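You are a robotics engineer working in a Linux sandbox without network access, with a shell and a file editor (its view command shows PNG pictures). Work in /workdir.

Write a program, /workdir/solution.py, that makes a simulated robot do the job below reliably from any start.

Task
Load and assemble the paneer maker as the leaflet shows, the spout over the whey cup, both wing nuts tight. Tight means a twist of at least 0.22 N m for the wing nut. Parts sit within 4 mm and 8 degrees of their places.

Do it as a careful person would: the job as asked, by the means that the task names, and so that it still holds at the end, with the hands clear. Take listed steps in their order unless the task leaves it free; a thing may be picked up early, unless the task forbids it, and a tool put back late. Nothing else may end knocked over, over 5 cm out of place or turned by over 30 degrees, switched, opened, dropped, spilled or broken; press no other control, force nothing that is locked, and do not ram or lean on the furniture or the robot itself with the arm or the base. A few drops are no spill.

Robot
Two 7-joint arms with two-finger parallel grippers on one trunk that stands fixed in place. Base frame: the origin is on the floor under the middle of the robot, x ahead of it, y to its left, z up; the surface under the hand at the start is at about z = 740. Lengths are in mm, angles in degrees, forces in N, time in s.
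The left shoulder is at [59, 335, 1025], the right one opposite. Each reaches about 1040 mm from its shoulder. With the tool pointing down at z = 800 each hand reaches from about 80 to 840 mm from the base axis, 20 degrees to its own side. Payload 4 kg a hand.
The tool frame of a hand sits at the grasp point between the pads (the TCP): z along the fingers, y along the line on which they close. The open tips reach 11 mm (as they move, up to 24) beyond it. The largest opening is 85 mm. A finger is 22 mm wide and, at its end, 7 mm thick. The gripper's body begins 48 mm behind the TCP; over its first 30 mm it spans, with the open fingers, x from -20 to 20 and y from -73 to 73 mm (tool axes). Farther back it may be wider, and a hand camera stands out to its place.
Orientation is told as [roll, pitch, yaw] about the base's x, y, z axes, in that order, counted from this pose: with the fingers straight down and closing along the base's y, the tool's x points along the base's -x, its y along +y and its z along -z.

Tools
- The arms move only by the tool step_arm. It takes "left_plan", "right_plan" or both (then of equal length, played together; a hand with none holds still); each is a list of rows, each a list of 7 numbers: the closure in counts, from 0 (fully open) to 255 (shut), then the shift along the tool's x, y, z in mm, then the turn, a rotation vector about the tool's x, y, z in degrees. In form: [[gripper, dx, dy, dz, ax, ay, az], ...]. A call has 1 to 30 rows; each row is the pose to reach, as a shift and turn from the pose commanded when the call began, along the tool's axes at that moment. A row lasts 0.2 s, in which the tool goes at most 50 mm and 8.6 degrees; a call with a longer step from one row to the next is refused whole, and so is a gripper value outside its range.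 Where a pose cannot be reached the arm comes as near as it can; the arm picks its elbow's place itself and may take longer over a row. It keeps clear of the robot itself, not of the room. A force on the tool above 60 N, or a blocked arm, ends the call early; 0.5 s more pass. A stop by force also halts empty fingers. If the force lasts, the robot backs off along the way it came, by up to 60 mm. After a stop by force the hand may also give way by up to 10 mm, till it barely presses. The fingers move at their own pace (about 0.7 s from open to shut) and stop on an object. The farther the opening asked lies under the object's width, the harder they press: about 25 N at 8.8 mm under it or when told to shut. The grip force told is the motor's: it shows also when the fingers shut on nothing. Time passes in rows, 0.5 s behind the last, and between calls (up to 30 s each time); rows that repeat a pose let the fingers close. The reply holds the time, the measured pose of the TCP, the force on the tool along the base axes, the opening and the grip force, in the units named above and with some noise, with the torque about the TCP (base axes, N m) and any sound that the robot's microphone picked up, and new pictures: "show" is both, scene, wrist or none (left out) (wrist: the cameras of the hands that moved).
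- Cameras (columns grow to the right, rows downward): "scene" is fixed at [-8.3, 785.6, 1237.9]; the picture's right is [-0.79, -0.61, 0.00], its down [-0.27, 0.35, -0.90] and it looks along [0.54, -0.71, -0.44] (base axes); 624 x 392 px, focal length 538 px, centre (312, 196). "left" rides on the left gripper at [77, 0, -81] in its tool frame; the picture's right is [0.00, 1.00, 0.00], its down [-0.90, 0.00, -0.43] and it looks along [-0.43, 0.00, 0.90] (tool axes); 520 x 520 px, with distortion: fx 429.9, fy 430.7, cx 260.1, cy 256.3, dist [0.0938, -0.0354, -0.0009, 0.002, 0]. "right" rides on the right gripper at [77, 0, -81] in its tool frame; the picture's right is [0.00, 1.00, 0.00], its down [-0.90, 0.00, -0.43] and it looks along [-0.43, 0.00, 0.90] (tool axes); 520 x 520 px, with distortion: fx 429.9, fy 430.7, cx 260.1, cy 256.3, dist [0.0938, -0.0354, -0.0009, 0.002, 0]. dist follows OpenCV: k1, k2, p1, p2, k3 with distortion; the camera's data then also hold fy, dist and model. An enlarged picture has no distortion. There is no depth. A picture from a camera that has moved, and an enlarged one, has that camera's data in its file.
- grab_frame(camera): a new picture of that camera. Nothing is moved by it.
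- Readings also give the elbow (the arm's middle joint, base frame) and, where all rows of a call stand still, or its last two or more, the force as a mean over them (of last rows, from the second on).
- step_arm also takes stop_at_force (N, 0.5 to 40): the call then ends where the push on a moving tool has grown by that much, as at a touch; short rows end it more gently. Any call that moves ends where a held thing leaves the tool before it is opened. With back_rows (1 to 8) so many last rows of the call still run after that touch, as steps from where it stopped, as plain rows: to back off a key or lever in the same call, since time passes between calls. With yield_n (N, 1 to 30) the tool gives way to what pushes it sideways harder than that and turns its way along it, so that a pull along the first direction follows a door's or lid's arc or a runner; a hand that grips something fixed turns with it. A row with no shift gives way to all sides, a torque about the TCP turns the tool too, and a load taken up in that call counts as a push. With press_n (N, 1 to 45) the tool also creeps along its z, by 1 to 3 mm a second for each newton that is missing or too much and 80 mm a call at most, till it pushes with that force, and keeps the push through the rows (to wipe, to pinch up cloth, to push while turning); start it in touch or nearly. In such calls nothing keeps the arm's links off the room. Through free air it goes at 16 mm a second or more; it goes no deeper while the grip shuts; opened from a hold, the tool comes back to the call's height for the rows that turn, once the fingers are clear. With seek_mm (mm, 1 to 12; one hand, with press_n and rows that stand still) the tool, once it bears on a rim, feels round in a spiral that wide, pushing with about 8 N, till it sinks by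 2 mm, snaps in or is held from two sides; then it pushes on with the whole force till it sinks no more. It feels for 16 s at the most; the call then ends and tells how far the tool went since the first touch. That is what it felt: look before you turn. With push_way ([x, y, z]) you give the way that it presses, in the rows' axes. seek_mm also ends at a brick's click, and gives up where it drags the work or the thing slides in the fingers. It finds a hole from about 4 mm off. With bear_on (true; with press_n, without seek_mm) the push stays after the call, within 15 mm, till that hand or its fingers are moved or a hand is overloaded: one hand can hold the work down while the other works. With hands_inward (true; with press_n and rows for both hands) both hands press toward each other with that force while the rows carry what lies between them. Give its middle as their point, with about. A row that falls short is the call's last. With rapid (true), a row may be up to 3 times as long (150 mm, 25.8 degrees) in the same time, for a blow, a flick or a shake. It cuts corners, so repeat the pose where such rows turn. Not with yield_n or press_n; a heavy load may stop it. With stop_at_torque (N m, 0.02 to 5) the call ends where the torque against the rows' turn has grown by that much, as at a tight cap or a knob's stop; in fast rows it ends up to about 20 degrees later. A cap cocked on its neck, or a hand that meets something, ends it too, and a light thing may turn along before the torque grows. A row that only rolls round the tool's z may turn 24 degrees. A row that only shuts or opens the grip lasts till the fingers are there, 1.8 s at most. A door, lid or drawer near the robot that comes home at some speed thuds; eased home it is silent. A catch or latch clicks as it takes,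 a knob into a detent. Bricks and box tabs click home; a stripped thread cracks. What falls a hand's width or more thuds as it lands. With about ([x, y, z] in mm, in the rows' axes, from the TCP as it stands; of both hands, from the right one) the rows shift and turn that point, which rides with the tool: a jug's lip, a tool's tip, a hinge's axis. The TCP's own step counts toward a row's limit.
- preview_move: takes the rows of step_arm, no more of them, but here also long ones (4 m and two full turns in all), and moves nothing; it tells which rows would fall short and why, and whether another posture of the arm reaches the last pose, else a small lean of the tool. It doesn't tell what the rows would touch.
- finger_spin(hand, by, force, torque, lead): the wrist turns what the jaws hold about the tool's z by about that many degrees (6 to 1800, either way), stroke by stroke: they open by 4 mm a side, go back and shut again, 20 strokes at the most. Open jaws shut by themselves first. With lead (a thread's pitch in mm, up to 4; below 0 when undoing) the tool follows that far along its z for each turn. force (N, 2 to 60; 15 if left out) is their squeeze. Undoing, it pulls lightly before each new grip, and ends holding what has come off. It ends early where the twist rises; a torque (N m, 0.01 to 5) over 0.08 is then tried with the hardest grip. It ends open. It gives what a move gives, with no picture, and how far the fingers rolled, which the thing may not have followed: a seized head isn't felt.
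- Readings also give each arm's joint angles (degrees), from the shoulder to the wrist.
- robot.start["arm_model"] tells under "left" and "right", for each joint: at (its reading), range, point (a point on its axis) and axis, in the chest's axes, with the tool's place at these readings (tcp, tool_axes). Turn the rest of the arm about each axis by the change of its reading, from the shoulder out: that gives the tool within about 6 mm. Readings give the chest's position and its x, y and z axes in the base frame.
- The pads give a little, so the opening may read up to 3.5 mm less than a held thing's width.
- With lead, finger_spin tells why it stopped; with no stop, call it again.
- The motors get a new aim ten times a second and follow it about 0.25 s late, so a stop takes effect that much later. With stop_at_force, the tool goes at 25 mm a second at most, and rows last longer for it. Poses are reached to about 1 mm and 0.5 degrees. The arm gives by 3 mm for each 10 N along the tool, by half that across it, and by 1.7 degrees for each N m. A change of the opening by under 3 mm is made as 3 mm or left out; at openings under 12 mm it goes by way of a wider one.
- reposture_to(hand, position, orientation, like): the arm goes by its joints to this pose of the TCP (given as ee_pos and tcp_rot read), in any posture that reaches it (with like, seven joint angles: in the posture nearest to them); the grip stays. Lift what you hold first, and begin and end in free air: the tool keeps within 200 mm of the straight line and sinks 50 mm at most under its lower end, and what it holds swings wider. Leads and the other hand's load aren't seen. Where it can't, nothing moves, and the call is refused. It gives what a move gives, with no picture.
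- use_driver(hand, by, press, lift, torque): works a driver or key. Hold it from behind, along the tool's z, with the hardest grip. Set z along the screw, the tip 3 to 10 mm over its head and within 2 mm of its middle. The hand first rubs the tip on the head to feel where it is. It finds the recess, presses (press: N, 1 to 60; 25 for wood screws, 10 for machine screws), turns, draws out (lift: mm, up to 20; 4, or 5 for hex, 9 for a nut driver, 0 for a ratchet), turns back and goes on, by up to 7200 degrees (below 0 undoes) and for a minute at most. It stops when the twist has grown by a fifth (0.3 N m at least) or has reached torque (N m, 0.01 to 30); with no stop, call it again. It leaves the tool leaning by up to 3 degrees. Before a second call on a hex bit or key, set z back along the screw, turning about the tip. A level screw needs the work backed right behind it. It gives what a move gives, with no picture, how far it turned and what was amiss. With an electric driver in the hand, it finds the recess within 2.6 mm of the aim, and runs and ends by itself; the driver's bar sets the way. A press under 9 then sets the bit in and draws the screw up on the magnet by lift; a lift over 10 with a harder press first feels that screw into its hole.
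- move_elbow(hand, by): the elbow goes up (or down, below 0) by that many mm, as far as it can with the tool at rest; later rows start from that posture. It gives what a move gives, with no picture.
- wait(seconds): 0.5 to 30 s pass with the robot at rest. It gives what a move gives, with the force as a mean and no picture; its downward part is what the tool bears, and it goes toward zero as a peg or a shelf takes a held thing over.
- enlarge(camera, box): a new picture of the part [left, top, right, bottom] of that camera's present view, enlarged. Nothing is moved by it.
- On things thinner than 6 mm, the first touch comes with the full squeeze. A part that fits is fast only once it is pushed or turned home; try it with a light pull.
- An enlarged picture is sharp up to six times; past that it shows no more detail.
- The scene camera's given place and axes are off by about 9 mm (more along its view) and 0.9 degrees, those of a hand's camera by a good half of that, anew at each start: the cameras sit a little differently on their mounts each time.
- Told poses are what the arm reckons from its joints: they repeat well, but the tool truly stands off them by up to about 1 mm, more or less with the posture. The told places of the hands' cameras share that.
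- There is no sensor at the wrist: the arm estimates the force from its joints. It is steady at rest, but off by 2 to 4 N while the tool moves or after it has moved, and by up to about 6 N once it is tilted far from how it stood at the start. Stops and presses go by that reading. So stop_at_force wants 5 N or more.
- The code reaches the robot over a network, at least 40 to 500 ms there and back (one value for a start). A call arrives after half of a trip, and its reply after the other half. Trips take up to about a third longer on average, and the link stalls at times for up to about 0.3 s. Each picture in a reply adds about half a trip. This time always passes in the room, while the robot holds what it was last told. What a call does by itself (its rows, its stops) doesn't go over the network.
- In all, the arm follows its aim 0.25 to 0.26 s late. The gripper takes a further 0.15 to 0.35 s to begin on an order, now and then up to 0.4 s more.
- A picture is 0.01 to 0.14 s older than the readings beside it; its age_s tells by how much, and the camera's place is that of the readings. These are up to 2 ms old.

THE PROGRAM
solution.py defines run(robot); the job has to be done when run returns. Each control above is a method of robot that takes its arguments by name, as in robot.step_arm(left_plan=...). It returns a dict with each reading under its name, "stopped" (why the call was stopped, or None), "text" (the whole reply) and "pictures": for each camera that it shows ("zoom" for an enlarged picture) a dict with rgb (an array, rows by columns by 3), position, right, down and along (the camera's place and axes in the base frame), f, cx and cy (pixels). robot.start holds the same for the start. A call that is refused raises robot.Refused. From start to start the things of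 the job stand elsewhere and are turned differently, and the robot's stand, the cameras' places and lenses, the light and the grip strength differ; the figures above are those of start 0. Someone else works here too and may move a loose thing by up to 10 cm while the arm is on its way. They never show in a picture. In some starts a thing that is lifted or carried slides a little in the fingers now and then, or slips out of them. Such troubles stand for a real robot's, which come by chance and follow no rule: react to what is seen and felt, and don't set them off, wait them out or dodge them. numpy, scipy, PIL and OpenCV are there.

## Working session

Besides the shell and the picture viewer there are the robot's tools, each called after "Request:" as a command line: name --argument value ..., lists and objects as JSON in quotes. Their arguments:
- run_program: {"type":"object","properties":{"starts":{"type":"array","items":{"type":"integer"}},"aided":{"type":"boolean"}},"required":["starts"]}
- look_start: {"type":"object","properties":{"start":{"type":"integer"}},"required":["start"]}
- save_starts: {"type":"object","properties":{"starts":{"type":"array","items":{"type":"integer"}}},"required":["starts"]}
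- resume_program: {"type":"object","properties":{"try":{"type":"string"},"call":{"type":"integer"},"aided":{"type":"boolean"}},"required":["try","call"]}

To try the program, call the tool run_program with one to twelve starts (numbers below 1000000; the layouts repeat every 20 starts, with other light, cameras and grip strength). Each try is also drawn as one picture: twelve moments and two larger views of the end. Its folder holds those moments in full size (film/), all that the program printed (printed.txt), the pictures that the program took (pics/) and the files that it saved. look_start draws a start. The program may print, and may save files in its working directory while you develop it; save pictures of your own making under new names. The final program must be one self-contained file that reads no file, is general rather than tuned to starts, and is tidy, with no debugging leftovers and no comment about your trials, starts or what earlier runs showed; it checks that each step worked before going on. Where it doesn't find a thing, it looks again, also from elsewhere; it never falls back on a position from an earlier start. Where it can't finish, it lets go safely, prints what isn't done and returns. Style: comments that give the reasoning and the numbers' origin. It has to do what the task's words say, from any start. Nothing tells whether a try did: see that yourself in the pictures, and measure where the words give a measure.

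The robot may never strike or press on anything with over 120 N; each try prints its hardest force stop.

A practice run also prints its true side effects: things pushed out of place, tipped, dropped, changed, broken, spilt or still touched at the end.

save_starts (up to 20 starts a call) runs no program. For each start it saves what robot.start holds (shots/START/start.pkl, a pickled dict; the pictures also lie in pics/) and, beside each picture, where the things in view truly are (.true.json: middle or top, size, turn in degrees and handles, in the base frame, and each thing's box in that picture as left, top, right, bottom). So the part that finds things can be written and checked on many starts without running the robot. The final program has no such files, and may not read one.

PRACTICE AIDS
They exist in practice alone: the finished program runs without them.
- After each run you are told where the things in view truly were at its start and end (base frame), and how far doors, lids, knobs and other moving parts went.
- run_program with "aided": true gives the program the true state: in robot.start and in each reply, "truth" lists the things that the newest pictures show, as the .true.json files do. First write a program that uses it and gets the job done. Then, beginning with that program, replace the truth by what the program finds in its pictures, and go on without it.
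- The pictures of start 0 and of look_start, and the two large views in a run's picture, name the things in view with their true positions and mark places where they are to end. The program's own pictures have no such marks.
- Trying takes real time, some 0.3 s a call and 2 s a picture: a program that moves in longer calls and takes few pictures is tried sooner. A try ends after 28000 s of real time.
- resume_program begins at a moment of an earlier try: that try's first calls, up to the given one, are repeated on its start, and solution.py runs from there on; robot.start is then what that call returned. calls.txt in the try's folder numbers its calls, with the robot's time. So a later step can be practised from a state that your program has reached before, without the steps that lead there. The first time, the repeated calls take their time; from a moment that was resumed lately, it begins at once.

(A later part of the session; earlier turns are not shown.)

```bash
cd /workdir && cat src/20_arm.py src/40_bench.py
```

```text
# ---------------------------------------------------------------- the arms

UPPER_ARM, FOREARM, WRIST_TO_TCP = 420.8, 314.3, 309.5    # from the told arm model
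SHOULDER = np.array([60.0, 330.0, 1025.0])                # the left one
JOINT_AXES = np.array([-EZ, EY, EZ, EY, EZ, EY, EZ])
LINKS = [shift(0, 0, link) for link in (0, 0, UPPER_ARM, 0, FOREARM, 0, 0)]
FOREARM_SHAPE = Shape(Tube(46, -FOREARM, 0))
ELBOW_GIRTH, WRIST_GIRTH = 75.0, 55.0                     # how far their housings stand out
# Joint ranges to plan in: inside the told ones, off the stretched elbow and wrist, and off the trunk.
JOINT_LOW = np.array([-150, -60, -90, 16, -125, 14, -160])
JOINT_HIGH = np.array([62, 110, 90, 140, 125, 110, 160])
FULL_OPENING = 85.2


def between(start, end, step, step_angle=7.5, extra_roll=0.0):
    """Poses on the straight way; the tool's z swings the short way while it rolls evenly."""
    lean = swing(start[:3, 2], end[:3, 2])
    rest = inverse(turn(lean) @ start) @ end
    roll = heading(rest[:2, 0]) + extra_roll
    way = end[:3, 3] - start[:3, 3]
    count = int(np.ceil(max(length(way) / step, np.hypot(length(lean), roll) / step_angle, 1)))
    poses = []
    for part in np.arange(1, count + 1) / count:
        pose = turn(lean * part) @ start @ turn(roll * part * EZ)
        pose[:3, 3] = start[:3, 3] + way * part
        poses.append(pose)
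    return poses


class Arm:
    """One arm with its gripper and camera."""

    def __init__(self, robot, side, wall):
        self.robot, self.side, self.wall = robot, side, wall
        self.sign = 1 if side == "left" else -1
        self.mirror = np.diag([1.0, self.sign, 1.0, 1.0])      # the right arm is the left one's mirror image
        self.shoulder = SHOULDER * [1, self.sign, 1]
        self.camera_offset, self.camera_error = np.zeros(3), np.zeros(6)
        self.closure = 0.0
        self.read(robot.start)
        self.aim = self.pose

    def read(self, reply):
        self.stopped = reply.get("stopped")
        pose = shift(reply[self.side + "_ee_pos"])
        pose[:3, :3] = Rotation.from_euler("xyz", reply[self.side + "_tcp_rot"], degrees=True).as_matrix()
        self.pose = pose @ FINGERS_DOWN
        self.opening = reply[self.side + "_gripper_width"]
        self.squeeze = reply[self.side + "_gripper_force"]
        self.force = np.array(reply[self.side + "_wrist_force"], float)
        self.torque = np.array(reply[self.side + "_ft_torque"], float)
        self.joints = np.array(reply[self.side + "_joint angles"], float)
        return reply

    def trim_aim(self):
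        """Rows count from the commanded pose, which is not told. The tool comes to rest some 0.3 mm off it,
        anew each time, so the aim is reckoned along and only drawn gently toward the readings."""
        rest = inverse(self.aim) @ self.pose
        self.aim = self.aim @ shift(0.2 * rest[:3, 3]) @ turn(0.4 * turn_vector(rest))

    def posture(self, poses):
        """Joint angles for these tool poses with the elbow straight up (third joint at zero)."""
        poses = self.mirror @ np.reshape(poses, (-1, 4, 4)) @ self.mirror
        wrist = poses[:, :3, 3] - WRIST_TO_TCP * poses[:, :3, 2] - SHOULDER
        around = np.arctan2(wrist[:, 1], wrist[:, 0])
        bend = ((wrist ** 2).sum(1) - UPPER_ARM ** 2 - FOREARM ** 2) / (2 * UPPER_ARM * FOREARM)
        elbow = np.arccos(np.clip(bend, -1, 1))
        lift = (np.arctan2(np.hypot(wrist[:, 0], wrist[:, 1]), wrist[:, 2])
                - np.arctan2(FOREARM * np.sin(elbow), UPPER_ARM + FOREARM * np.cos(elbow)))
        forearm = Rotation.from_euler("ZY", np.column_stack([around, lift + elbow])).as_matrix()
        hand = forearm.transpose(0, 2, 1) @ poses[:, :3, :3] * [-1, -1, 1]
        return np.degrees(np.column_stack([
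            -around, lift, np.zeros(len(poses)), elbow, np.arctan2(hand[:, 1, 2], hand[:, 0, 2]),
            np.arccos(np.clip(hand[:, 2, 2], -1, 1)), np.arctan2(hand[:, 2, 1], -hand[:, 2, 0])]))

    def leeway(self, poses):
        """How many degrees the joints stay inside their ranges at these poses; 2 mm from the wall count as one."""
        joints = self.posture(poses)
        wrists = np.reshape(poses, (-1, 4, 4))[:, :3] @ (0, 0, -WRIST_TO_TCP, 1)
        return np.minimum(np.minimum(joints - JOINT_LOW, JOINT_HIGH - joints).min(1),
                          (self.wall.distance(wrists) - WRIST_GIRTH) / 2)

    def elbows(self, poses):
        """Where the elbow will be at each pose. The robot gets there by the least change of its joints,
        which swings the elbow far aside when the hand rolls."""
        joints, places = self.joints.copy(), []
        for wanted in self.mirror @ np.array(poses) @ self.mirror @ shift(0, 0, -WRIST_TO_TCP) @ turn(180 * EZ):
            for _ in range(2):
                frames = np.array(list(itertools.accumulate(
                    (turn(angle * axis) @ link for angle, axis, link in zip(joints, JOINT_AXES, LINKS)),
                    np.matmul, initial=shift(SHOULDER))))
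                axes = np.einsum("nij,nj->ni", frames[:-1, :3, :3], JOINT_AXES)
                rates = np.hstack([np.radians(np.cross(axes, (frames[-1] - frames[:-1])[:, :3, 3])), axes])
                miss = np.r_[(wanted - frames[-1])[:3, 3], turn_vector(wanted @ inverse(frames[-1]))]
                joints += rates @ np.linalg.solve(rates.T @ rates + 0.01 * np.eye(6), miss)
            places.append(frames[3, :3, 3])
        return carry(self.mirror, places)

    def free_rows(self, poses):
        """How many of the poses leave the elbow clear of the wall. If none does, the elbow is raised first."""
        for _ in range(4):
            now, *gaps = self.wall.distance(self.elbows([self.aim, *poses]))
            count = np.argmin([gap > min(ELBOW_GIRTH, now - 1) for gap in gaps] + [False])
            if count:
                return count
            trace("elbow", dict(note=(now, self.joints)))
            with contextlib.suppress(self.robot.Refused):
                self.read(self.robot.move_elbow(hand=self.side, by=100))
        raise Setback("the elbow would touch the wall")

    def reaches(self, poses):
        return self.leeway(poses) > 0

    def strain(self, poses):
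        """A cost for each pose: an upright hand and joints far from their ends are best."""
        leeway = self.leeway(poses)
        tilt = np.degrees(np.arccos(np.clip(-poses[..., 2, 2], -1, 1)))
        return np.where(leeway > 0, ramp(leeway, 20, 0) + (tilt / 40) ** 2 + (self.posture(poses)[:, 6] / 300) ** 2, np.inf)

    def forearm(self, pose):
        around, lift, _, elbow = self.posture(pose)[0, :4]
        return Thing(FOREARM_SHAPE, shift(carry(pose, -WRIST_TO_TCP * EZ))
                     @ turn(-self.sign * around * EZ) @ turn((lift + elbow) * EY))

    def way(self, start, end, step):
        """The straight way, rolling round the side that the last joint allows; None if there is none."""
        for extra_roll in (0, -360, 360):
            poses = between(start, end, step, extra_roll=extra_roll)
            if self.leeway(poses).min() > -4 and np.abs(np.diff(self.posture([start] + poses), axis=0)).max() < 60:
                return poses
        return None

    def send(self, rows, **options):
        """One call of step_arm, with rows of shift and turn."""
        plan = np.column_stack([np.full(len(rows), self.closure), rows]).round(3).tolist()
        try:
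            reply = self.read(self.robot.step_arm(**{self.side + "_plan": plan}, **options))
        except self.robot.Refused as why:
            raise Setback(f"the robot refused a move: {why}") from None
        self.aim = self.aim @ shift(rows[-1][:3]) @ turn(rows[-1][3:])
        if not self.stopped and ("out of reach" in reply["text"] or length((self.aim - self.pose)[:3, 3]) > 5):
            self.stopped = "it fell short"
        if self.stopped:
            self.aim = self.pose
        self.trim_aim()

    def play(self, poses, **options):
        """Go through the poses. Returns False if the robot stopped on the way."""
        while poses:
            count = self.free_rows(poses[:23])     # 23 rows stay under a half turn
            steps, poses = inverse(self.aim) @ np.array(poses[:count]), poses[count:]
            self.send(np.hstack([steps[:, :3, 3], turn_vector(steps)]), **options)
            if self.stopped:
                return False
        return True

    def move(self, pose, step, **options):
        return self.play(between(self.aim, pose, step), **options)

    def roll(self, angle, step, **options):
        """Turn about the tool's z alone. Returns the torque that is then felt against a clockwise turn."""
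        angles = spaced(0, angle or 1e-3, step)[1:]
        while len(angles):
            count = self.free_rows([self.aim @ turn(angle * EZ) for angle in angles])
            self.send(np.outer(angles[:count], [0, 0, 0, 0, 0, 1]), **options)
            angles = [] if self.stopped else angles[count:] - angles[count - 1]
        return -self.torque @ self.pose[:3, 2]

    def set_opening(self, width):
        closure = float(np.clip(round(255 * (1 - width / FULL_OPENING)), 0, 255))
        if closure != self.closure:
            self.closure = closure
            self.send(np.zeros((1, 6)))

    def reposture(self, pose):
        """Go by the joints to the elbow-up posture at this pose. Returns False if the robot finds no way."""
        angles = Rotation.from_matrix((pose @ FINGERS_DOWN)[:3, :3]).as_euler("xyz", degrees=True)
        try:
            self.read(self.robot.reposture_to(hand=self.side, position=pose[:3, 3].tolist(),
                                              orientation=angles.tolist(), like=self.posture(pose)[0].tolist()))
        except self.robot.Refused:
            return False
        self.aim = self.pose if self.stopped else pose
        return not self.stopped

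    def picture(self, middle, half):
        """A square cut of the camera's view. Always an enlarged picture, as these have no distortion."""
        middle = np.clip(middle, half, FRAME - half)
        box = [int(round(v)) for v in (*(middle - half), *(middle + half))]
        picture = self.robot.enlarge(camera=self.side, box=box)["pictures"]["zoom"]
        view = View(picture, self.side, self.opening, self.camera_offset, self.camera_error)
        self.pose = view.tool      # newer than the last move's reading
        self.trim_aim()
        return view

    def look(self, things=(), margin=0.0):
        """A picture of the whole view, or of some things with a margin (mm) round them."""
        if not things:
            return self.picture(np.zeros(2), FRAME // 2)
        camera = self.pose @ MOUNT @ shift(self.camera_error[:3]) @ turn(self.camera_error[3:])
        local = carry(inverse(camera), np.vstack([thing.skin for thing in things]))
        scale = FOCAL / np.maximum(local[:, 2:], 1.0)
        low, high = (FRAME / 2 + end(scale * (local[:, :2] + out), 0) for end, out in ((np.min, -margin), (np.max, margin)))
        return self.picture(np.round((low + high) / 2),
                            int(np.clip(max(high - low) / 2, FRAME / 12, FRAME / 2)))      # sharp up to six times

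    def look_in_quarters(self):
        """The whole view as four overlapping pictures, for things of a fingernail's size."""
        return [self.picture(np.array(corner), int(0.29 * FRAME)) for corner in itertools.product((0, FRAME), repeat=2)]


# ---------------------------------------------------------------- what goes where

class Place:
    """Where something is to sit: its pose on the base, or on the table if it is only put aside.
    entry: how far above that pose it comes free. guides: the places of the things that it is centred on.
    spins: the turns about z that do not matter."""

    def __init__(self, kind, at, height, entry=0, guides=(), spins=ALL_ROUND, frame=None):
        self.kind, self.pose, self.entry = kind, shift(*at, height), entry
        self.guides, self.spins, self.on_base = guides, spins, frame is None
        if not self.on_base:
            self.pose = frame @ self.pose

    @property
    def on_post(self):
        return any(guide.kind is POST_TIP for guide in self.guides)


# Features of the base that are sharper to see than its rounded wood.
AT_RING = Place(RING, RING_AT, SLAB_TOP)
AT_PINS = Place(PINS, PEDESTAL_AT, PEDESTAL_TOP)
AT_TIPS = [Place(POST_TIP, at, POST_TOP) for at in POSTS_AT]


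def leaflet_steps():
    """The places in the leaflet's order. The heights add up from the parts' thicknesses."""
    def on_posts(kind, height):
        return [Place(kind, at, height, POST_TOP - height, [tip]) for at, tip in zip(POSTS_AT, AT_TIPS)]

    cup = Place(CUP, RING_AT, SLAB_TOP + 2.5, 4, [AT_RING])
    dish = Place(DISH, PEDESTAL_AT, PEDESTAL_TOP, 8.5, [AT_PINS], ONE_WAY)      # unturned, the spout is over the cup
    first = Place(DISC, PEDESTAL_AT, 53.5, 12, [dish, AT_PINS])
    second = Place(DISC, PEDESTAL_AT, 77.5, 2, [first])
    hoop = Place(HOOP, PEDESTAL_AT, 53.5, 48, [first, second])      # it clears the discs by just 0.9 mm
    return [cup, dish, first, Place(CAKE, PEDESTAL_AT, 61.5, 4, [first]),
            second, Place(CAKE, PEDESTAL_AT, 85.5, 2, [first, second]),
            hoop, Place(FOLLOWER, PEDESTAL_AT, 101.5, 14, [hoop]),
            Place(BAR, PEDESTAL_AT, SHOULDER_TOP, POST_TOP - SHOULDER_TOP, AT_TIPS, EITHER_WAY),
            *on_posts(SEAT, 152), *on_posts(SPRING, 160), *on_posts(WASHER, 190),
            *on_posts(NUT, POST_TOP - 9)]      # a nut slides 9 mm onto its post before the thread begins


PLACES = leaflet_steps()


class Bench:
    """What stands on the table, as last seen."""

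    def __init__(self):
        self.leaflet = self.base = None
        self.boards = []
        # A wall stands at the table's right end. Till its place is known, the arm keeps near its shoulder's line.
        self.wall = Thing(WALL, shift(0, -SHOULDER[1] - 180, 0))
        self.marks = {}       # the base's features, by their places
        self.fitted = {}      # the part at each place that is done
        self.loose = []       # the other parts
        self.doubts = []      # sightings that a close look did not bear out
        self.searched = []    # spots that have been searched since a part was last taken

    @property
    def firm(self):
        return [thing for thing in (TABLE_TOP, *self.boards, self.leaflet, self.base, *self.fitted.values()) if thing]

    def things(self, but=None):
        return [thing for thing in (*self.firm, *self.loose, self.wall) if thing is not but]

    def blockers(self, but=None):
        """The things that can hide others."""
        return [thing for thing in self.things(but) if thing not in (TABLE_TOP, self.wall, *self.boards)]

    def place_wall(self):
        """The table ends 205 mm beyond the spring board; 20 mm of that are kept as a margin."""
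        self.wall.pose = self.boards[1].pose @ shift(0, -SPRING_BOARD.half_size[1] - 185, -TABLE)

    def on_table(self, points):
        """The table's front edge is 55 mm before the spring board; beyond it is a cluttered floor."""
        return carry(inverse(self.boards[1].pose), points)[..., 0] > -SPRING_BOARD.half_size[0] - 55

    def floors(self):
        """The heights at which a part can lie, each with a test for points 8 mm over it: the table with its
        boards, the base's slab and pedestal, and the top of what is stacked there."""
        def on_base(points):
            return np.min([thing.distance(points) for thing in (self.base, *stack)], 0) < 14

        stack = [part for place, part in self.fitted.items() if length(place.pose[:2, 3] - PEDESTAL_AT) < 1]
        heights = [TABLE + SLAB_TOP, TABLE + PEDESTAL_TOP + 2] + [part.skin[:, 2].max() for part in stack[-1:]]
        return [(TABLE + 6, self.on_table)] + [(height, on_base) for height in heights]

    def guides(self, place):
        return [(self.marks | self.fitted).get(guide) or Thing(guide.kind, self.goal(guide)) for guide in place.guides]

    def goal(self, place):
        if not place.on_base:
            return place.pose
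        goal = self.base.pose @ place.pose
        if place.guides:
            goal[:2, 3] = np.mean([guide.pose[:2, 3] for guide in self.guides(place)], 0)
        return goal

    def move_base(self, base):
        for thing in (*self.marks.values(), *self.fitted.values()):
            thing.pose = base.pose @ inverse(self.base.pose) @ thing.pose
        self.base = base

    def sits(self, place, part):
        """The task allows 4 mm and 8 degrees; some of that is left for the error of measuring."""
        off = inverse(self.goal(place)) @ part.pose
        turned = tilt_of(off) if place.spins is ALL_ROUND else np.linalg.norm(turn_vector(off @ place.spins), axis=1).min()
        return part.score > SEEN and length(off[:3, 3]) < 3.2 and turned < 6.5

    def count_as_fitted(self, place, part):
        """A fitted part lies flat on what is under it, so only its place in plan view is taken from pictures."""
        pose = shift(*part.pose[:2, 3], self.goal(place)[2, 3]) @ turn(heading(part.pose[:, 0]) * EZ)
        self.fitted[place] = Thing(part.shape, shift((part.middle - carry(pose, part.shape.middle)) * [1, 1, 0]) @ pose, part.score)

    def wanted(self, kind):
        """How many parts of a kind are not yet fitted."""
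        return kind.count - sum(part.shape is kind for part in self.fitted.values())

    def take_stock(self, found):
        """Keep the likeliest of the known and the newly found loose parts, one to a spot."""
        def girth(part):
            return part.shape.half_size[:2].min()

        def same_spot(one, other):
            if BAR in (one.shape, other.shape) or other in self.fitted.values():
                return one.gap([other]) < -3 or length(one.middle - other.middle) < 6
            return length((one.middle - other.middle)[:2]) < 0.7 * (girth(one) + girth(other))

        for part in found:
            part.score *= 0.6 ** sum(doubt.shape is part.shape and same_spot(doubt, part) for doubt in self.doubts)
        candidates, self.loose = sorted(found + self.loose, key=lambda part: -part.score), []
        for part in candidates:
            if (part.score > GLIMPSED and sum(other.shape is part.shape for other in self.loose) < self.wanted(part.shape)
                    and not any(same_spot(part, other) for other in (*self.loose, *self.fitted.values()))
                    and abs(part.gap(self.firm)) < 9):      # it has to lie on something
                self.loose.append(part)

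    def roomy_first(self, part, poses, spins, near):
        """Places at those poses that leave room round a part: the roomy ones first, and of those the nearest."""
        spots = [Place(part.shape, (0, 0), 0, 2, spins=spins, frame=pose) for pose in poses]
        room = {spot: Thing(part.shape, spot.pose).gap(self.blockers(part)) for spot in spots}
        return sorted((spot for spot in spots if room[spot] > 8),
                      key=lambda spot: length(spot.pose[:3, 3] - near) + 300 * ramp(room[spot], FAR, 8))

    def free_spots(self, part, near, lying=None):
        """Places on the boards for a part: upright, or else lying at the given pose over the board."""
        kind = part.shape
        x, y = CURD_BOARD.half_size[:2] - 5 - (kind.half_size[1::-1] if kind is BAR else kind.radius)
        rest, spins = (turn(90 * EZ), kind.twins if kind is BAR else ALL_ROUND) if lying is None else (lying, ONE_WAY)
        poses = [board.pose @ shift(*at, BOARD_THICKNESS) @ rest
                 for board in self.boards for at in itertools.product(spaced(-x, x, 30), spaced(-y, y, 30))]
        return self.roomy_first(part, poses, spins, near)

    def edge_spots(self, nut, near):
        """Places where a lying nut has a wing's end out over a board's edge. With the hub 14 mm from the edge,
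        it rolls by 22 degrees till that wing rests on it."""
        x, y = CURD_BOARD.half_size[:2]
        poses = [board.pose @ turn(side * EZ) @ shift(along, edge - 14, BOARD_THICKNESS + HUB_RADIUS)
                 @ turn(68 * EX) @ end @ turn(90 * EY) @ shift(-NUT.middle)
                 for board in self.boards for side, edge in ((0, y), (90, x), (180, y), (270, x))
                 for along in range(-90, 91, 45) for end in EITHER_WAY]
        return self.roomy_first(nut, poses, EITHER_WAY, near)
```

```bash
cd /workdir && cat src/15_search.py && cat dev/lib.py && cat tmp/why.sh tmp/show.sh tmp/calls.sh && cp -r src tmp/src_029
```

```text
# ---------------------------------------------------------------- finding things in a picture

# True things score 0.3 to 0.8, and grain or shadows that chance to fit stay under 0.2.
GLIMPSED, SEEN = 0.13, 0.22


def direction_maps(view, shape, cell):
    """For eight directions, how strong an edge there is in or beside each cell of the picture."""
    xx, xy, yy = np.moveaxis(view.edge_field(shape.outline_only), -1, 0)
    strength = (xx + yy) / (xx + yy + 9.0 ** 2)
    angle = np.arctan2(2 * xy, xx - yy)
    window = np.ones((cell + cell // 2 | 1,) * 2, np.uint8)
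    maps = np.array([cv2.dilate(strength * ramp(np.cos(angle - k * np.pi / 4), 0.5, 0.9), window)
                     [cell // 2::cell, cell // 2::cell] for k in range(8)])
    return maps - 0.8 * maps.mean(0)       # clutter has edges in all directions, and proves nothing


def search(shape, rests, floor, view, count, allowed):
    """The likeliest poses of a thing that lies at the floor's height, by sliding the edges of each of its
    resting poses over the picture. allowed tells for places in a view whether the thing can be there."""
    scale = view.scale_at(view.at_height((FRAME / 2, FRAME / 2), floor))
    cell = max(1, round(shape.step * scale))
    maps = direction_maps(view, shape, cell)
    size, rim = maps.shape[1], int(2 * shape.radius * scale / cell) + 2
    maps = np.pad(maps, ((0, 0), (rim, rim), (rim, rim)))
    pixels = np.dstack(np.meshgrid(*[np.arange(size) * cell + cell // 2] * 2))
    suits = cv2.resize(COLOURS[shape.colour](*np.moveaxis(view.tints, -1, 0)), (size, size), interpolation=cv2.INTER_AREA)
    suits = ramp(cv2.GaussianBlur(suits, (0, 0), 0.45 * shape.radius * scale / cell), 0.02, 0.15)
    places = view.at_height(np.dstack(np.meshgrid(*[np.arange(4, FRAME, 8)] * 2)).reshape(-1, 2), floor + 8)
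    suits *= cv2.resize(allowed(places, view).reshape(FRAME // 8, -1).astype(np.float32), (size, size))
    heights = [floor - carry(rest, shape.skin - shape.middle)[:, 2].min() for rest in rests]

    def resting(index, pixel):
        return shift(view.at_height(pixel, heights[index])) @ rests[index] @ shift(-shape.middle)

    # A thing looks different across a wide picture, so each tile of some 17 degrees gets its own edges.
    best, which = np.zeros((size, size), np.float32), np.zeros((size, size), int)
    cuts = np.linspace(0, size, int(np.ceil(FRAME / view.focal / 0.3)) + 1).astype(int)
    for (top, bottom), (left, right) in itertools.product(itertools.pairwise(cuts), repeat=2):
        tile = np.s_[top:bottom, left:right]
        if suits[tile].max() < 0.5:
            continue
        centre = np.average(pixels[tile].reshape(-1, 2), 0, suits[tile].ravel())
        for index in range(len(rests)):
            pose = resting(index, centre)
            points, ways = shape.edges(carry(inverse(pose), view.eye))
            start = view.project(carry(pose, points))
            along = unit(view.project(carry(pose, points + 0.1 * ways)) - start)
            some = distinct(start, along, 1.5 * cell)
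            doubled = 2 * np.arctan2(along[:, 1], along[:, 0])
            directions = np.round(doubled * 4 / np.pi + 4).astype(int) % 8
            offsets = np.round((start - centre) / cell).clip(-rim, rim).astype(int) + rim
            # The edges along the thing and those across it must both be there.
            lengthwise = np.cos(doubled - np.angle(np.exp(1j * doubled[some]).sum())) > 0
            score = 1.0
            for group in (some[lengthwise[some]], some[~lengthwise[some]]):
                group = group[::len(group) // 32 + 1]
                total = sum(maps[k, top + y:bottom + y, left + x:right + x]
                            for k, (x, y) in zip(directions[group].tolist(), offsets[group].tolist()))
                score = score * np.sqrt(np.maximum(total, 0) / max(len(group), 1))
            which[tile][score > best[tile]] = index
            best[tile] = np.maximum(best[tile], score)
    best *= suits
    found = []
    while len(found) < count and best.max() > 0.12:
        row, column = np.unravel_index(best.argmax(), best.shape)
        found.append(Thing(shape, resting(which[row, column], pixels[row, column]), float(best.max())))
        cv2.circle(best, (int(column), int(row)), int(0.6 * shape.radius * scale / cell), 0, -1)
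    return found


def colour_match(thing, view, others=()):
    """The share of the pixels under a thing that have its colour."""
    middle, radius = thing.middle, thing.shape.radius
    grid = np.dstack(np.meshgrid(*[np.linspace(-1, 1, 30)] * 2)).reshape(-1, 2)
    pixels = view.project(middle) + grid * radius * view.scale_at(middle)
    rays, distance = view.rays(pixels), length(middle - view.eye)
    back = inverse(thing.pose)
    hit = thing.shape.blocks(carry(back, view.eye + rays * (distance + 2 * radius)), carry(back, view.eye))
    hit &= view.shows(view.eye + rays * (distance - radius / 2), others)
    return float(COLOURS[thing.shape.colour](*sample(view.tints, pixels[None])[0][hit].T).mean()) if hit.any() else 0.0


def best_of(things):
    return max(things, key=lambda thing: thing.score)


def checked(thing, views, others, reach):
    """A thing fitted to those pictures that show it, and scored by its colour as well as its edges."""
    views = [view for view in views if view.shows(thing.skin[::3]).mean() > (0.6 if thing.shape in PARTS else 0.15)]
    if not views:
        return Thing(thing.shape, thing.pose)
    if thing.shape in PARTS:
        thing = fit(thing, views, others, reach, (10, 10, 8, 20, 20, 20))
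    else:      # base and boards stand level on the table
        thing = fit(Thing(thing.shape, shift(*thing.pose[:2, 3], TABLE) @ turn(heading(thing.pose[:, 0]) * EZ)),
                    views, others, reach, (15, 15, 0.05, 0.01, 0.01, 5))
    thing.score *= max(ramp(colour_match(thing, view, view.in_line(thing, others)), 0.1, 0.7) for view in views)
    return thing


def sightings(kind, rests, floor, views, others, allowed):
    """Things of a kind in the pictures, best first. Each is checked in all pictures of the same camera."""
    def in_sight(places, view):
        return allowed(places, view) & view.shows(places, others)

    found = [(thing, view.side) for view in views for thing in search(kind, rests, floor, view, kind.count + 1, in_sight)]
    found = [checked(thing, [view for view in views if view.side == side], others, 3 + 2 * kind.step)
             for thing, side in sorted(found, key=lambda pair: -pair[0].score)[:4 * kind.count + 3]]
    return sorted(found, key=lambda thing: -thing.score)


def spout_checked(dish, views, others):
    """The dish, turned till its spout fits: the rims fit at any heading, and outweigh it."""
    poses = dish.pose @ np.array(headed(range(0, 360, 4)))
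    spout = best_of(fit(Thing(SPOUT, pose), views, others, 3, (3, 0.5, 0.5, 0.5, 0.5, 3), pose[:3, :3]) for pose in poses)
    turned = heading(carry(inverse(dish.pose), spout.middle)) - heading(SPOUT.middle)
    return Thing(DISH, dish.pose @ turn(turned * EZ), dish.score * ramp(spout.score, 0.1, 0.2))


def recognise(guess, views, others):
    """The exact pose of a part in close pictures from two sides; afresh if the guess does not fit well."""
    kind = guess.shape
    found = [checked(guess, views, others, 4)]
    if found[0].score < 0.45 or kind is NUT:      # a nut has many poses that fit by half
        found += [checked(start, views, others, 4) for view in views
                  for start in search(kind, kind.rests + kind.spills, max(TABLE, guess.skin[:, 2].min()), view, 2,
                                      lambda places, view: view.shows(places))]
    seen = checked(checked(best_of(found), views, others, 2.5), views, others, 1.2)
    lean = swing(seen.pose[:3, 2], EZ * np.sign(seen.pose[2, 2]))
    if length(lean) < 10:      # a small part's tilt is uncertain by some degrees, and most things lie flat
        flat = fit(Thing(kind, turned_about(seen.middle, lean) @ seen.pose), views, others, 2, (10, 10, 8, 0.01, 0.01, 20))
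        if flat.score > 0.9 * fit(seen, views, others, 0, (1,) * 6).score:
            seen.pose = flat.pose
    return spout_checked(seen, views, others) if kind is DISH else seen
import glob,pickle,os,re,sys,json,time
exec(''.join(open(f).read() for f in sorted(glob.glob('/workdir/src/*.py'))))
np.set_printoptions(suppress=True,precision=2,linewidth=170)
def records(run):
    out=[]
    with open(run+'/views.pkl','rb') as f:
        while True:
            try: out.append(pickle.load(f))
            except EOFError: break
    files=[f for f in sorted(glob.glob(run+'/pics/*.png'),key=lambda f:int(os.path.basename(f).split('_')[0])) if not os.path.basename(f).startswith('000')]
    if len(files)!=len(out): print('count',len(files),len(out))
    for r,f in zip(out,files): r['file']=f
    return out
def states(run): return {i:(n,s) for i,n,s in map(eval,open(run+'/states.txt'))}
def run_of(i): return glob.glob(f'/workdir/runs/00[678]_start{i}')[0]
@functools.cache
def _recs(run): return {r['n']:r for r in records(run)},states(run)[min(states(run))][1]['cal']
def view(run,n):
    R,cal=_recs(run);r=R[n];o,e,_=cal[r['cam']=='right']
    return View(dict(r['pic'],rgb=cv2.imread(r['file'])[:,:,::-1]),r['cam'],r['w'],np.array(o),np.array(e))
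exec(open('/workdir/dev/tr.py').read())
class Fake:
    start=pickle.load(open('/workdir/shots/0/start.pkl','rb'))
def job_at(run,i):
    j=Job(Fake);_restore(j,states(run)[i][1]);return j
def truth_of(i): return json.load(open(f'/workdir/shots/{i%20}/pics/000_scene.true.json'))['things']
def plane_pic(v,T,xr,yr,k,step=10):
    xs=np.arange(xr[0],xr[1],1/k);ys=np.arange(yr[1],yr[0],-1/k)
    P=np.dstack([*np.meshgrid(xs,ys),np.zeros((len(ys),len(xs)))]);uv=v.project(carry(T,P)).astype('f4')
    im=cv2.remap(v.rgb[:,:,::-1],uv[...,0],uv[...,1],cv2.INTER_CUBIC)
    for x in range(int(np.ceil(xr[0]/step))*step,xr[1],step):
        for y in range(int(np.ceil(yr[0]/step))*step,yr[1],step):
            cv2.circle(im,(int((x-xr[0])*k),int((yr[1]-y)*k)),1,(255,255,0),-1)
        if x%(2*step)==0:cv2.putText(im,str(x),(int((x-xr[0])*k)-8,10),0,.35,(0,255,255))
    for y in range(int(np.ceil(yr[0]/step))*step,yr[1],step): cv2.putText(im,str(y),(0,int((yr[1]-y)*k)+3),0,.35,(0,255,255))
    return im
def hcat(ims):
    H=max(i.shape[0] for i in ims);return np.hstack([cv2.copyMakeBorder(i,0,H-i.shape[0],0,4,0) for i in ims])
def vcat(ims):
    W=max(i.shape[1] for i in ims);return np.vstack([cv2.copyMakeBorder(i,0,4,0,W-i.shape[1],0) for i in ims])
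def grid(ims,c): return vcat([hcat(ims[i:i+c]) for i in range(0,len(ims),c)])
def events(run,what):
    return [(int(m.group(1)),m.group(2)) for m in re.finditer(r'^\[(\d+) t\d+ c\d+\] ('+what+r'.*)$',open(run+'/out.txt').read(),re.M)]
def views_before(run,n,k):
    R,_=_recs(run);return [view(run,m) for m in sorted(m for m in R if m<=n)[-k:]]
def pose_at(run,n):
    L=[l for l in open(run+'/calls_full.txt') if 'ee_pos' in l and int(l.split()[1])<=n][-1]
    g=lambda k:eval(re.search(k+r': (\[[^\]]*\]|[-\d.]+)',L).group(1))
    P=shift(g('ee_pos'));P[:3,:3]=Rotation.from_euler('xyz',g('tcp_rot'),degrees=True).as_matrix()
    return P@FINGERS_DOWN,g('gripper_width'),np.array(g('joint angles'))
def vec(l,key): return np.array(re.search(re.escape(key)+r' \[([^\]]*)\]',l).group(1).split(),float)
def examined(run,n):
    l=[l for m,l in events(run,'examine') if m==n][0];K=[k for k in PARTS if k.name in l][0]
    m=np.array(re.search(r'\[([^\]]*)\]',l).group(1).split(),float);V=views_before(run,n,2)
    c=best_of(checked(Thing(K,shift(m)@r@shift(-K.middle)),V,[],3) for r in K.rests+K.spills[::3])
    return right_way_up(checked(checked(c,V,[],2.5),V,[],1.2))
def why_route(w,end):
    def parts(p):
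        o=round(w.opening);T=w.bench.things()
        return min((round(t.gap([x]),1),n,getattr(x.shape,'name','wall' if x is w.wall else 'other')) for n,t in zip(('fing','body','arm','load'),(Thing(fingers(o),p),Thing(hand_body(o),p),w.forearm(p),*w.load(p))) for x in T)
    print('start',parts(w.aim),'end',parts(end),end[:3,3],w.posture(end)[0].round(),'lee %.0f'%w.leeway(end)[0])
    for h in(890,995,1100):
        c=[w.aim,w.raised(w.aim,h),w.raised(end,h),end]
        print(h,[min(map(parts,L)) if (L:=w.way(a,b,40)) else 'lee %.0f'%w.leeway(between(a,b,40)).min() for a,b in itertools.pairwise(c)])
def replay(run,step,n):
    j=job_at(run,step);p=examined(run,n);b=j.bench
    b.loose.remove(min((t for t in b.loose if t.shape is p.shape),key=lambda t:length(t.middle-p.middle)));b.loose.append(p);j.worker=j.nearest_worker(p.middle)
    return j,p
#!/bin/bash
for d in runs/$1_start*; do echo "${d#runs/}: $(grep -E '^(Trying|FAILED|Stopped|The hand|[A-Za-z]*Error)' $d/out.txt | sed -E 's/Trying again: (the )?//; s/\.$//' | cut -c1-70 | uniq -c | sed -E 's/^ +1 //; s/^ +//' | tr '\n' ';')"; done
#!/bin/bash
# show.sh run fromstep tostep [pattern to drop]
sed -n "/===== $2 /,/===== $3 /p" runs/$1/out.txt | grep -Ev "\] (mark|base|pregrasp${4:+|$4})" | sed -E 's/ t[0-9]+ c[0-9]+//; s/ +/ /g; s/ q \[.*//' | cut -c1-130
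#!/bin/bash
# calls.sh run from to
awk -v a=$2 -v b=$3 '$2>=a && $2<=b' runs/$1/calls_full.txt | grep -v enlarge | sed -E "s/^## //; s/step_arm \{'[a-z]+_plan': \(([0-9]+), \[([0-9]+).0, .*, ([-0-9]+)\.[0-9]+\]\)[^}]*\}/r\1 g\2 \3/; s/=> t: [0-9.]+ \| ee_pos://; s/\| (tcp_rot|mean force|joint angles|stops so far)[^|]*//g; s/wrist_force/F/; s/ft_torque/T/; s/gripper_width/w/; s/gripper_force/g/; s/[,:]//g; s/ \| / /g" | cut -c1-${4:-130}
```

```bash
cd /workdir && tmp/why.sh 029 2>&1 | cut -c1-200 | head -120
```

```text
029_start41: jaws closed to 28 mm, which is not the wing nut;2 wing nut is not in the fingers;there is no way to take the wing nut;
029_start44: whey cup is not where it seemed to be;arm cannot get there;whey cup is not where it seemed to be;no whey cup is to be seen;whey cup is not where it seemed to be;arm cannot get there;2 whe
029_start45: whey cup is no longer where it was;whey cup is not where it seemed to be;20 arm cannot get there;Stopped, as the wing nut could not be fitted. Not done: fitting a wing;
029_start46: arm cannot get there;cake of curd does not sit right;press spring is not in the fingers;3 wing nut is out of reach;Stopped, as a wing nut could not be tightened. Not done: tightening a ;
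029_start47: 2 cake of curd is not in the fingers;
029_start52: jaws closed to 47 mm, which is not the cake of curd;
029_start55: wing nut is not in the fingers;2 wing nut is not where it seemed to be;jaws closed to 6 mm, which is not the wing nut;wing nut is not where it seemed to be;there is no way to take the win
029_start56: spring seat is no longer where it was;spring seat is not where it seemed to be;
029_start57: 3 wing nut is not between the fingers;Stopped, as a wing nut could not be tightened. Not done: tightening a ;
029_start58: drip dish is not in the fingers;drain disc is not in the fingers;spring seat is no longer where it was;spring seat is not where it seemed to be;wing nut does not go into its place;3 wing 
```

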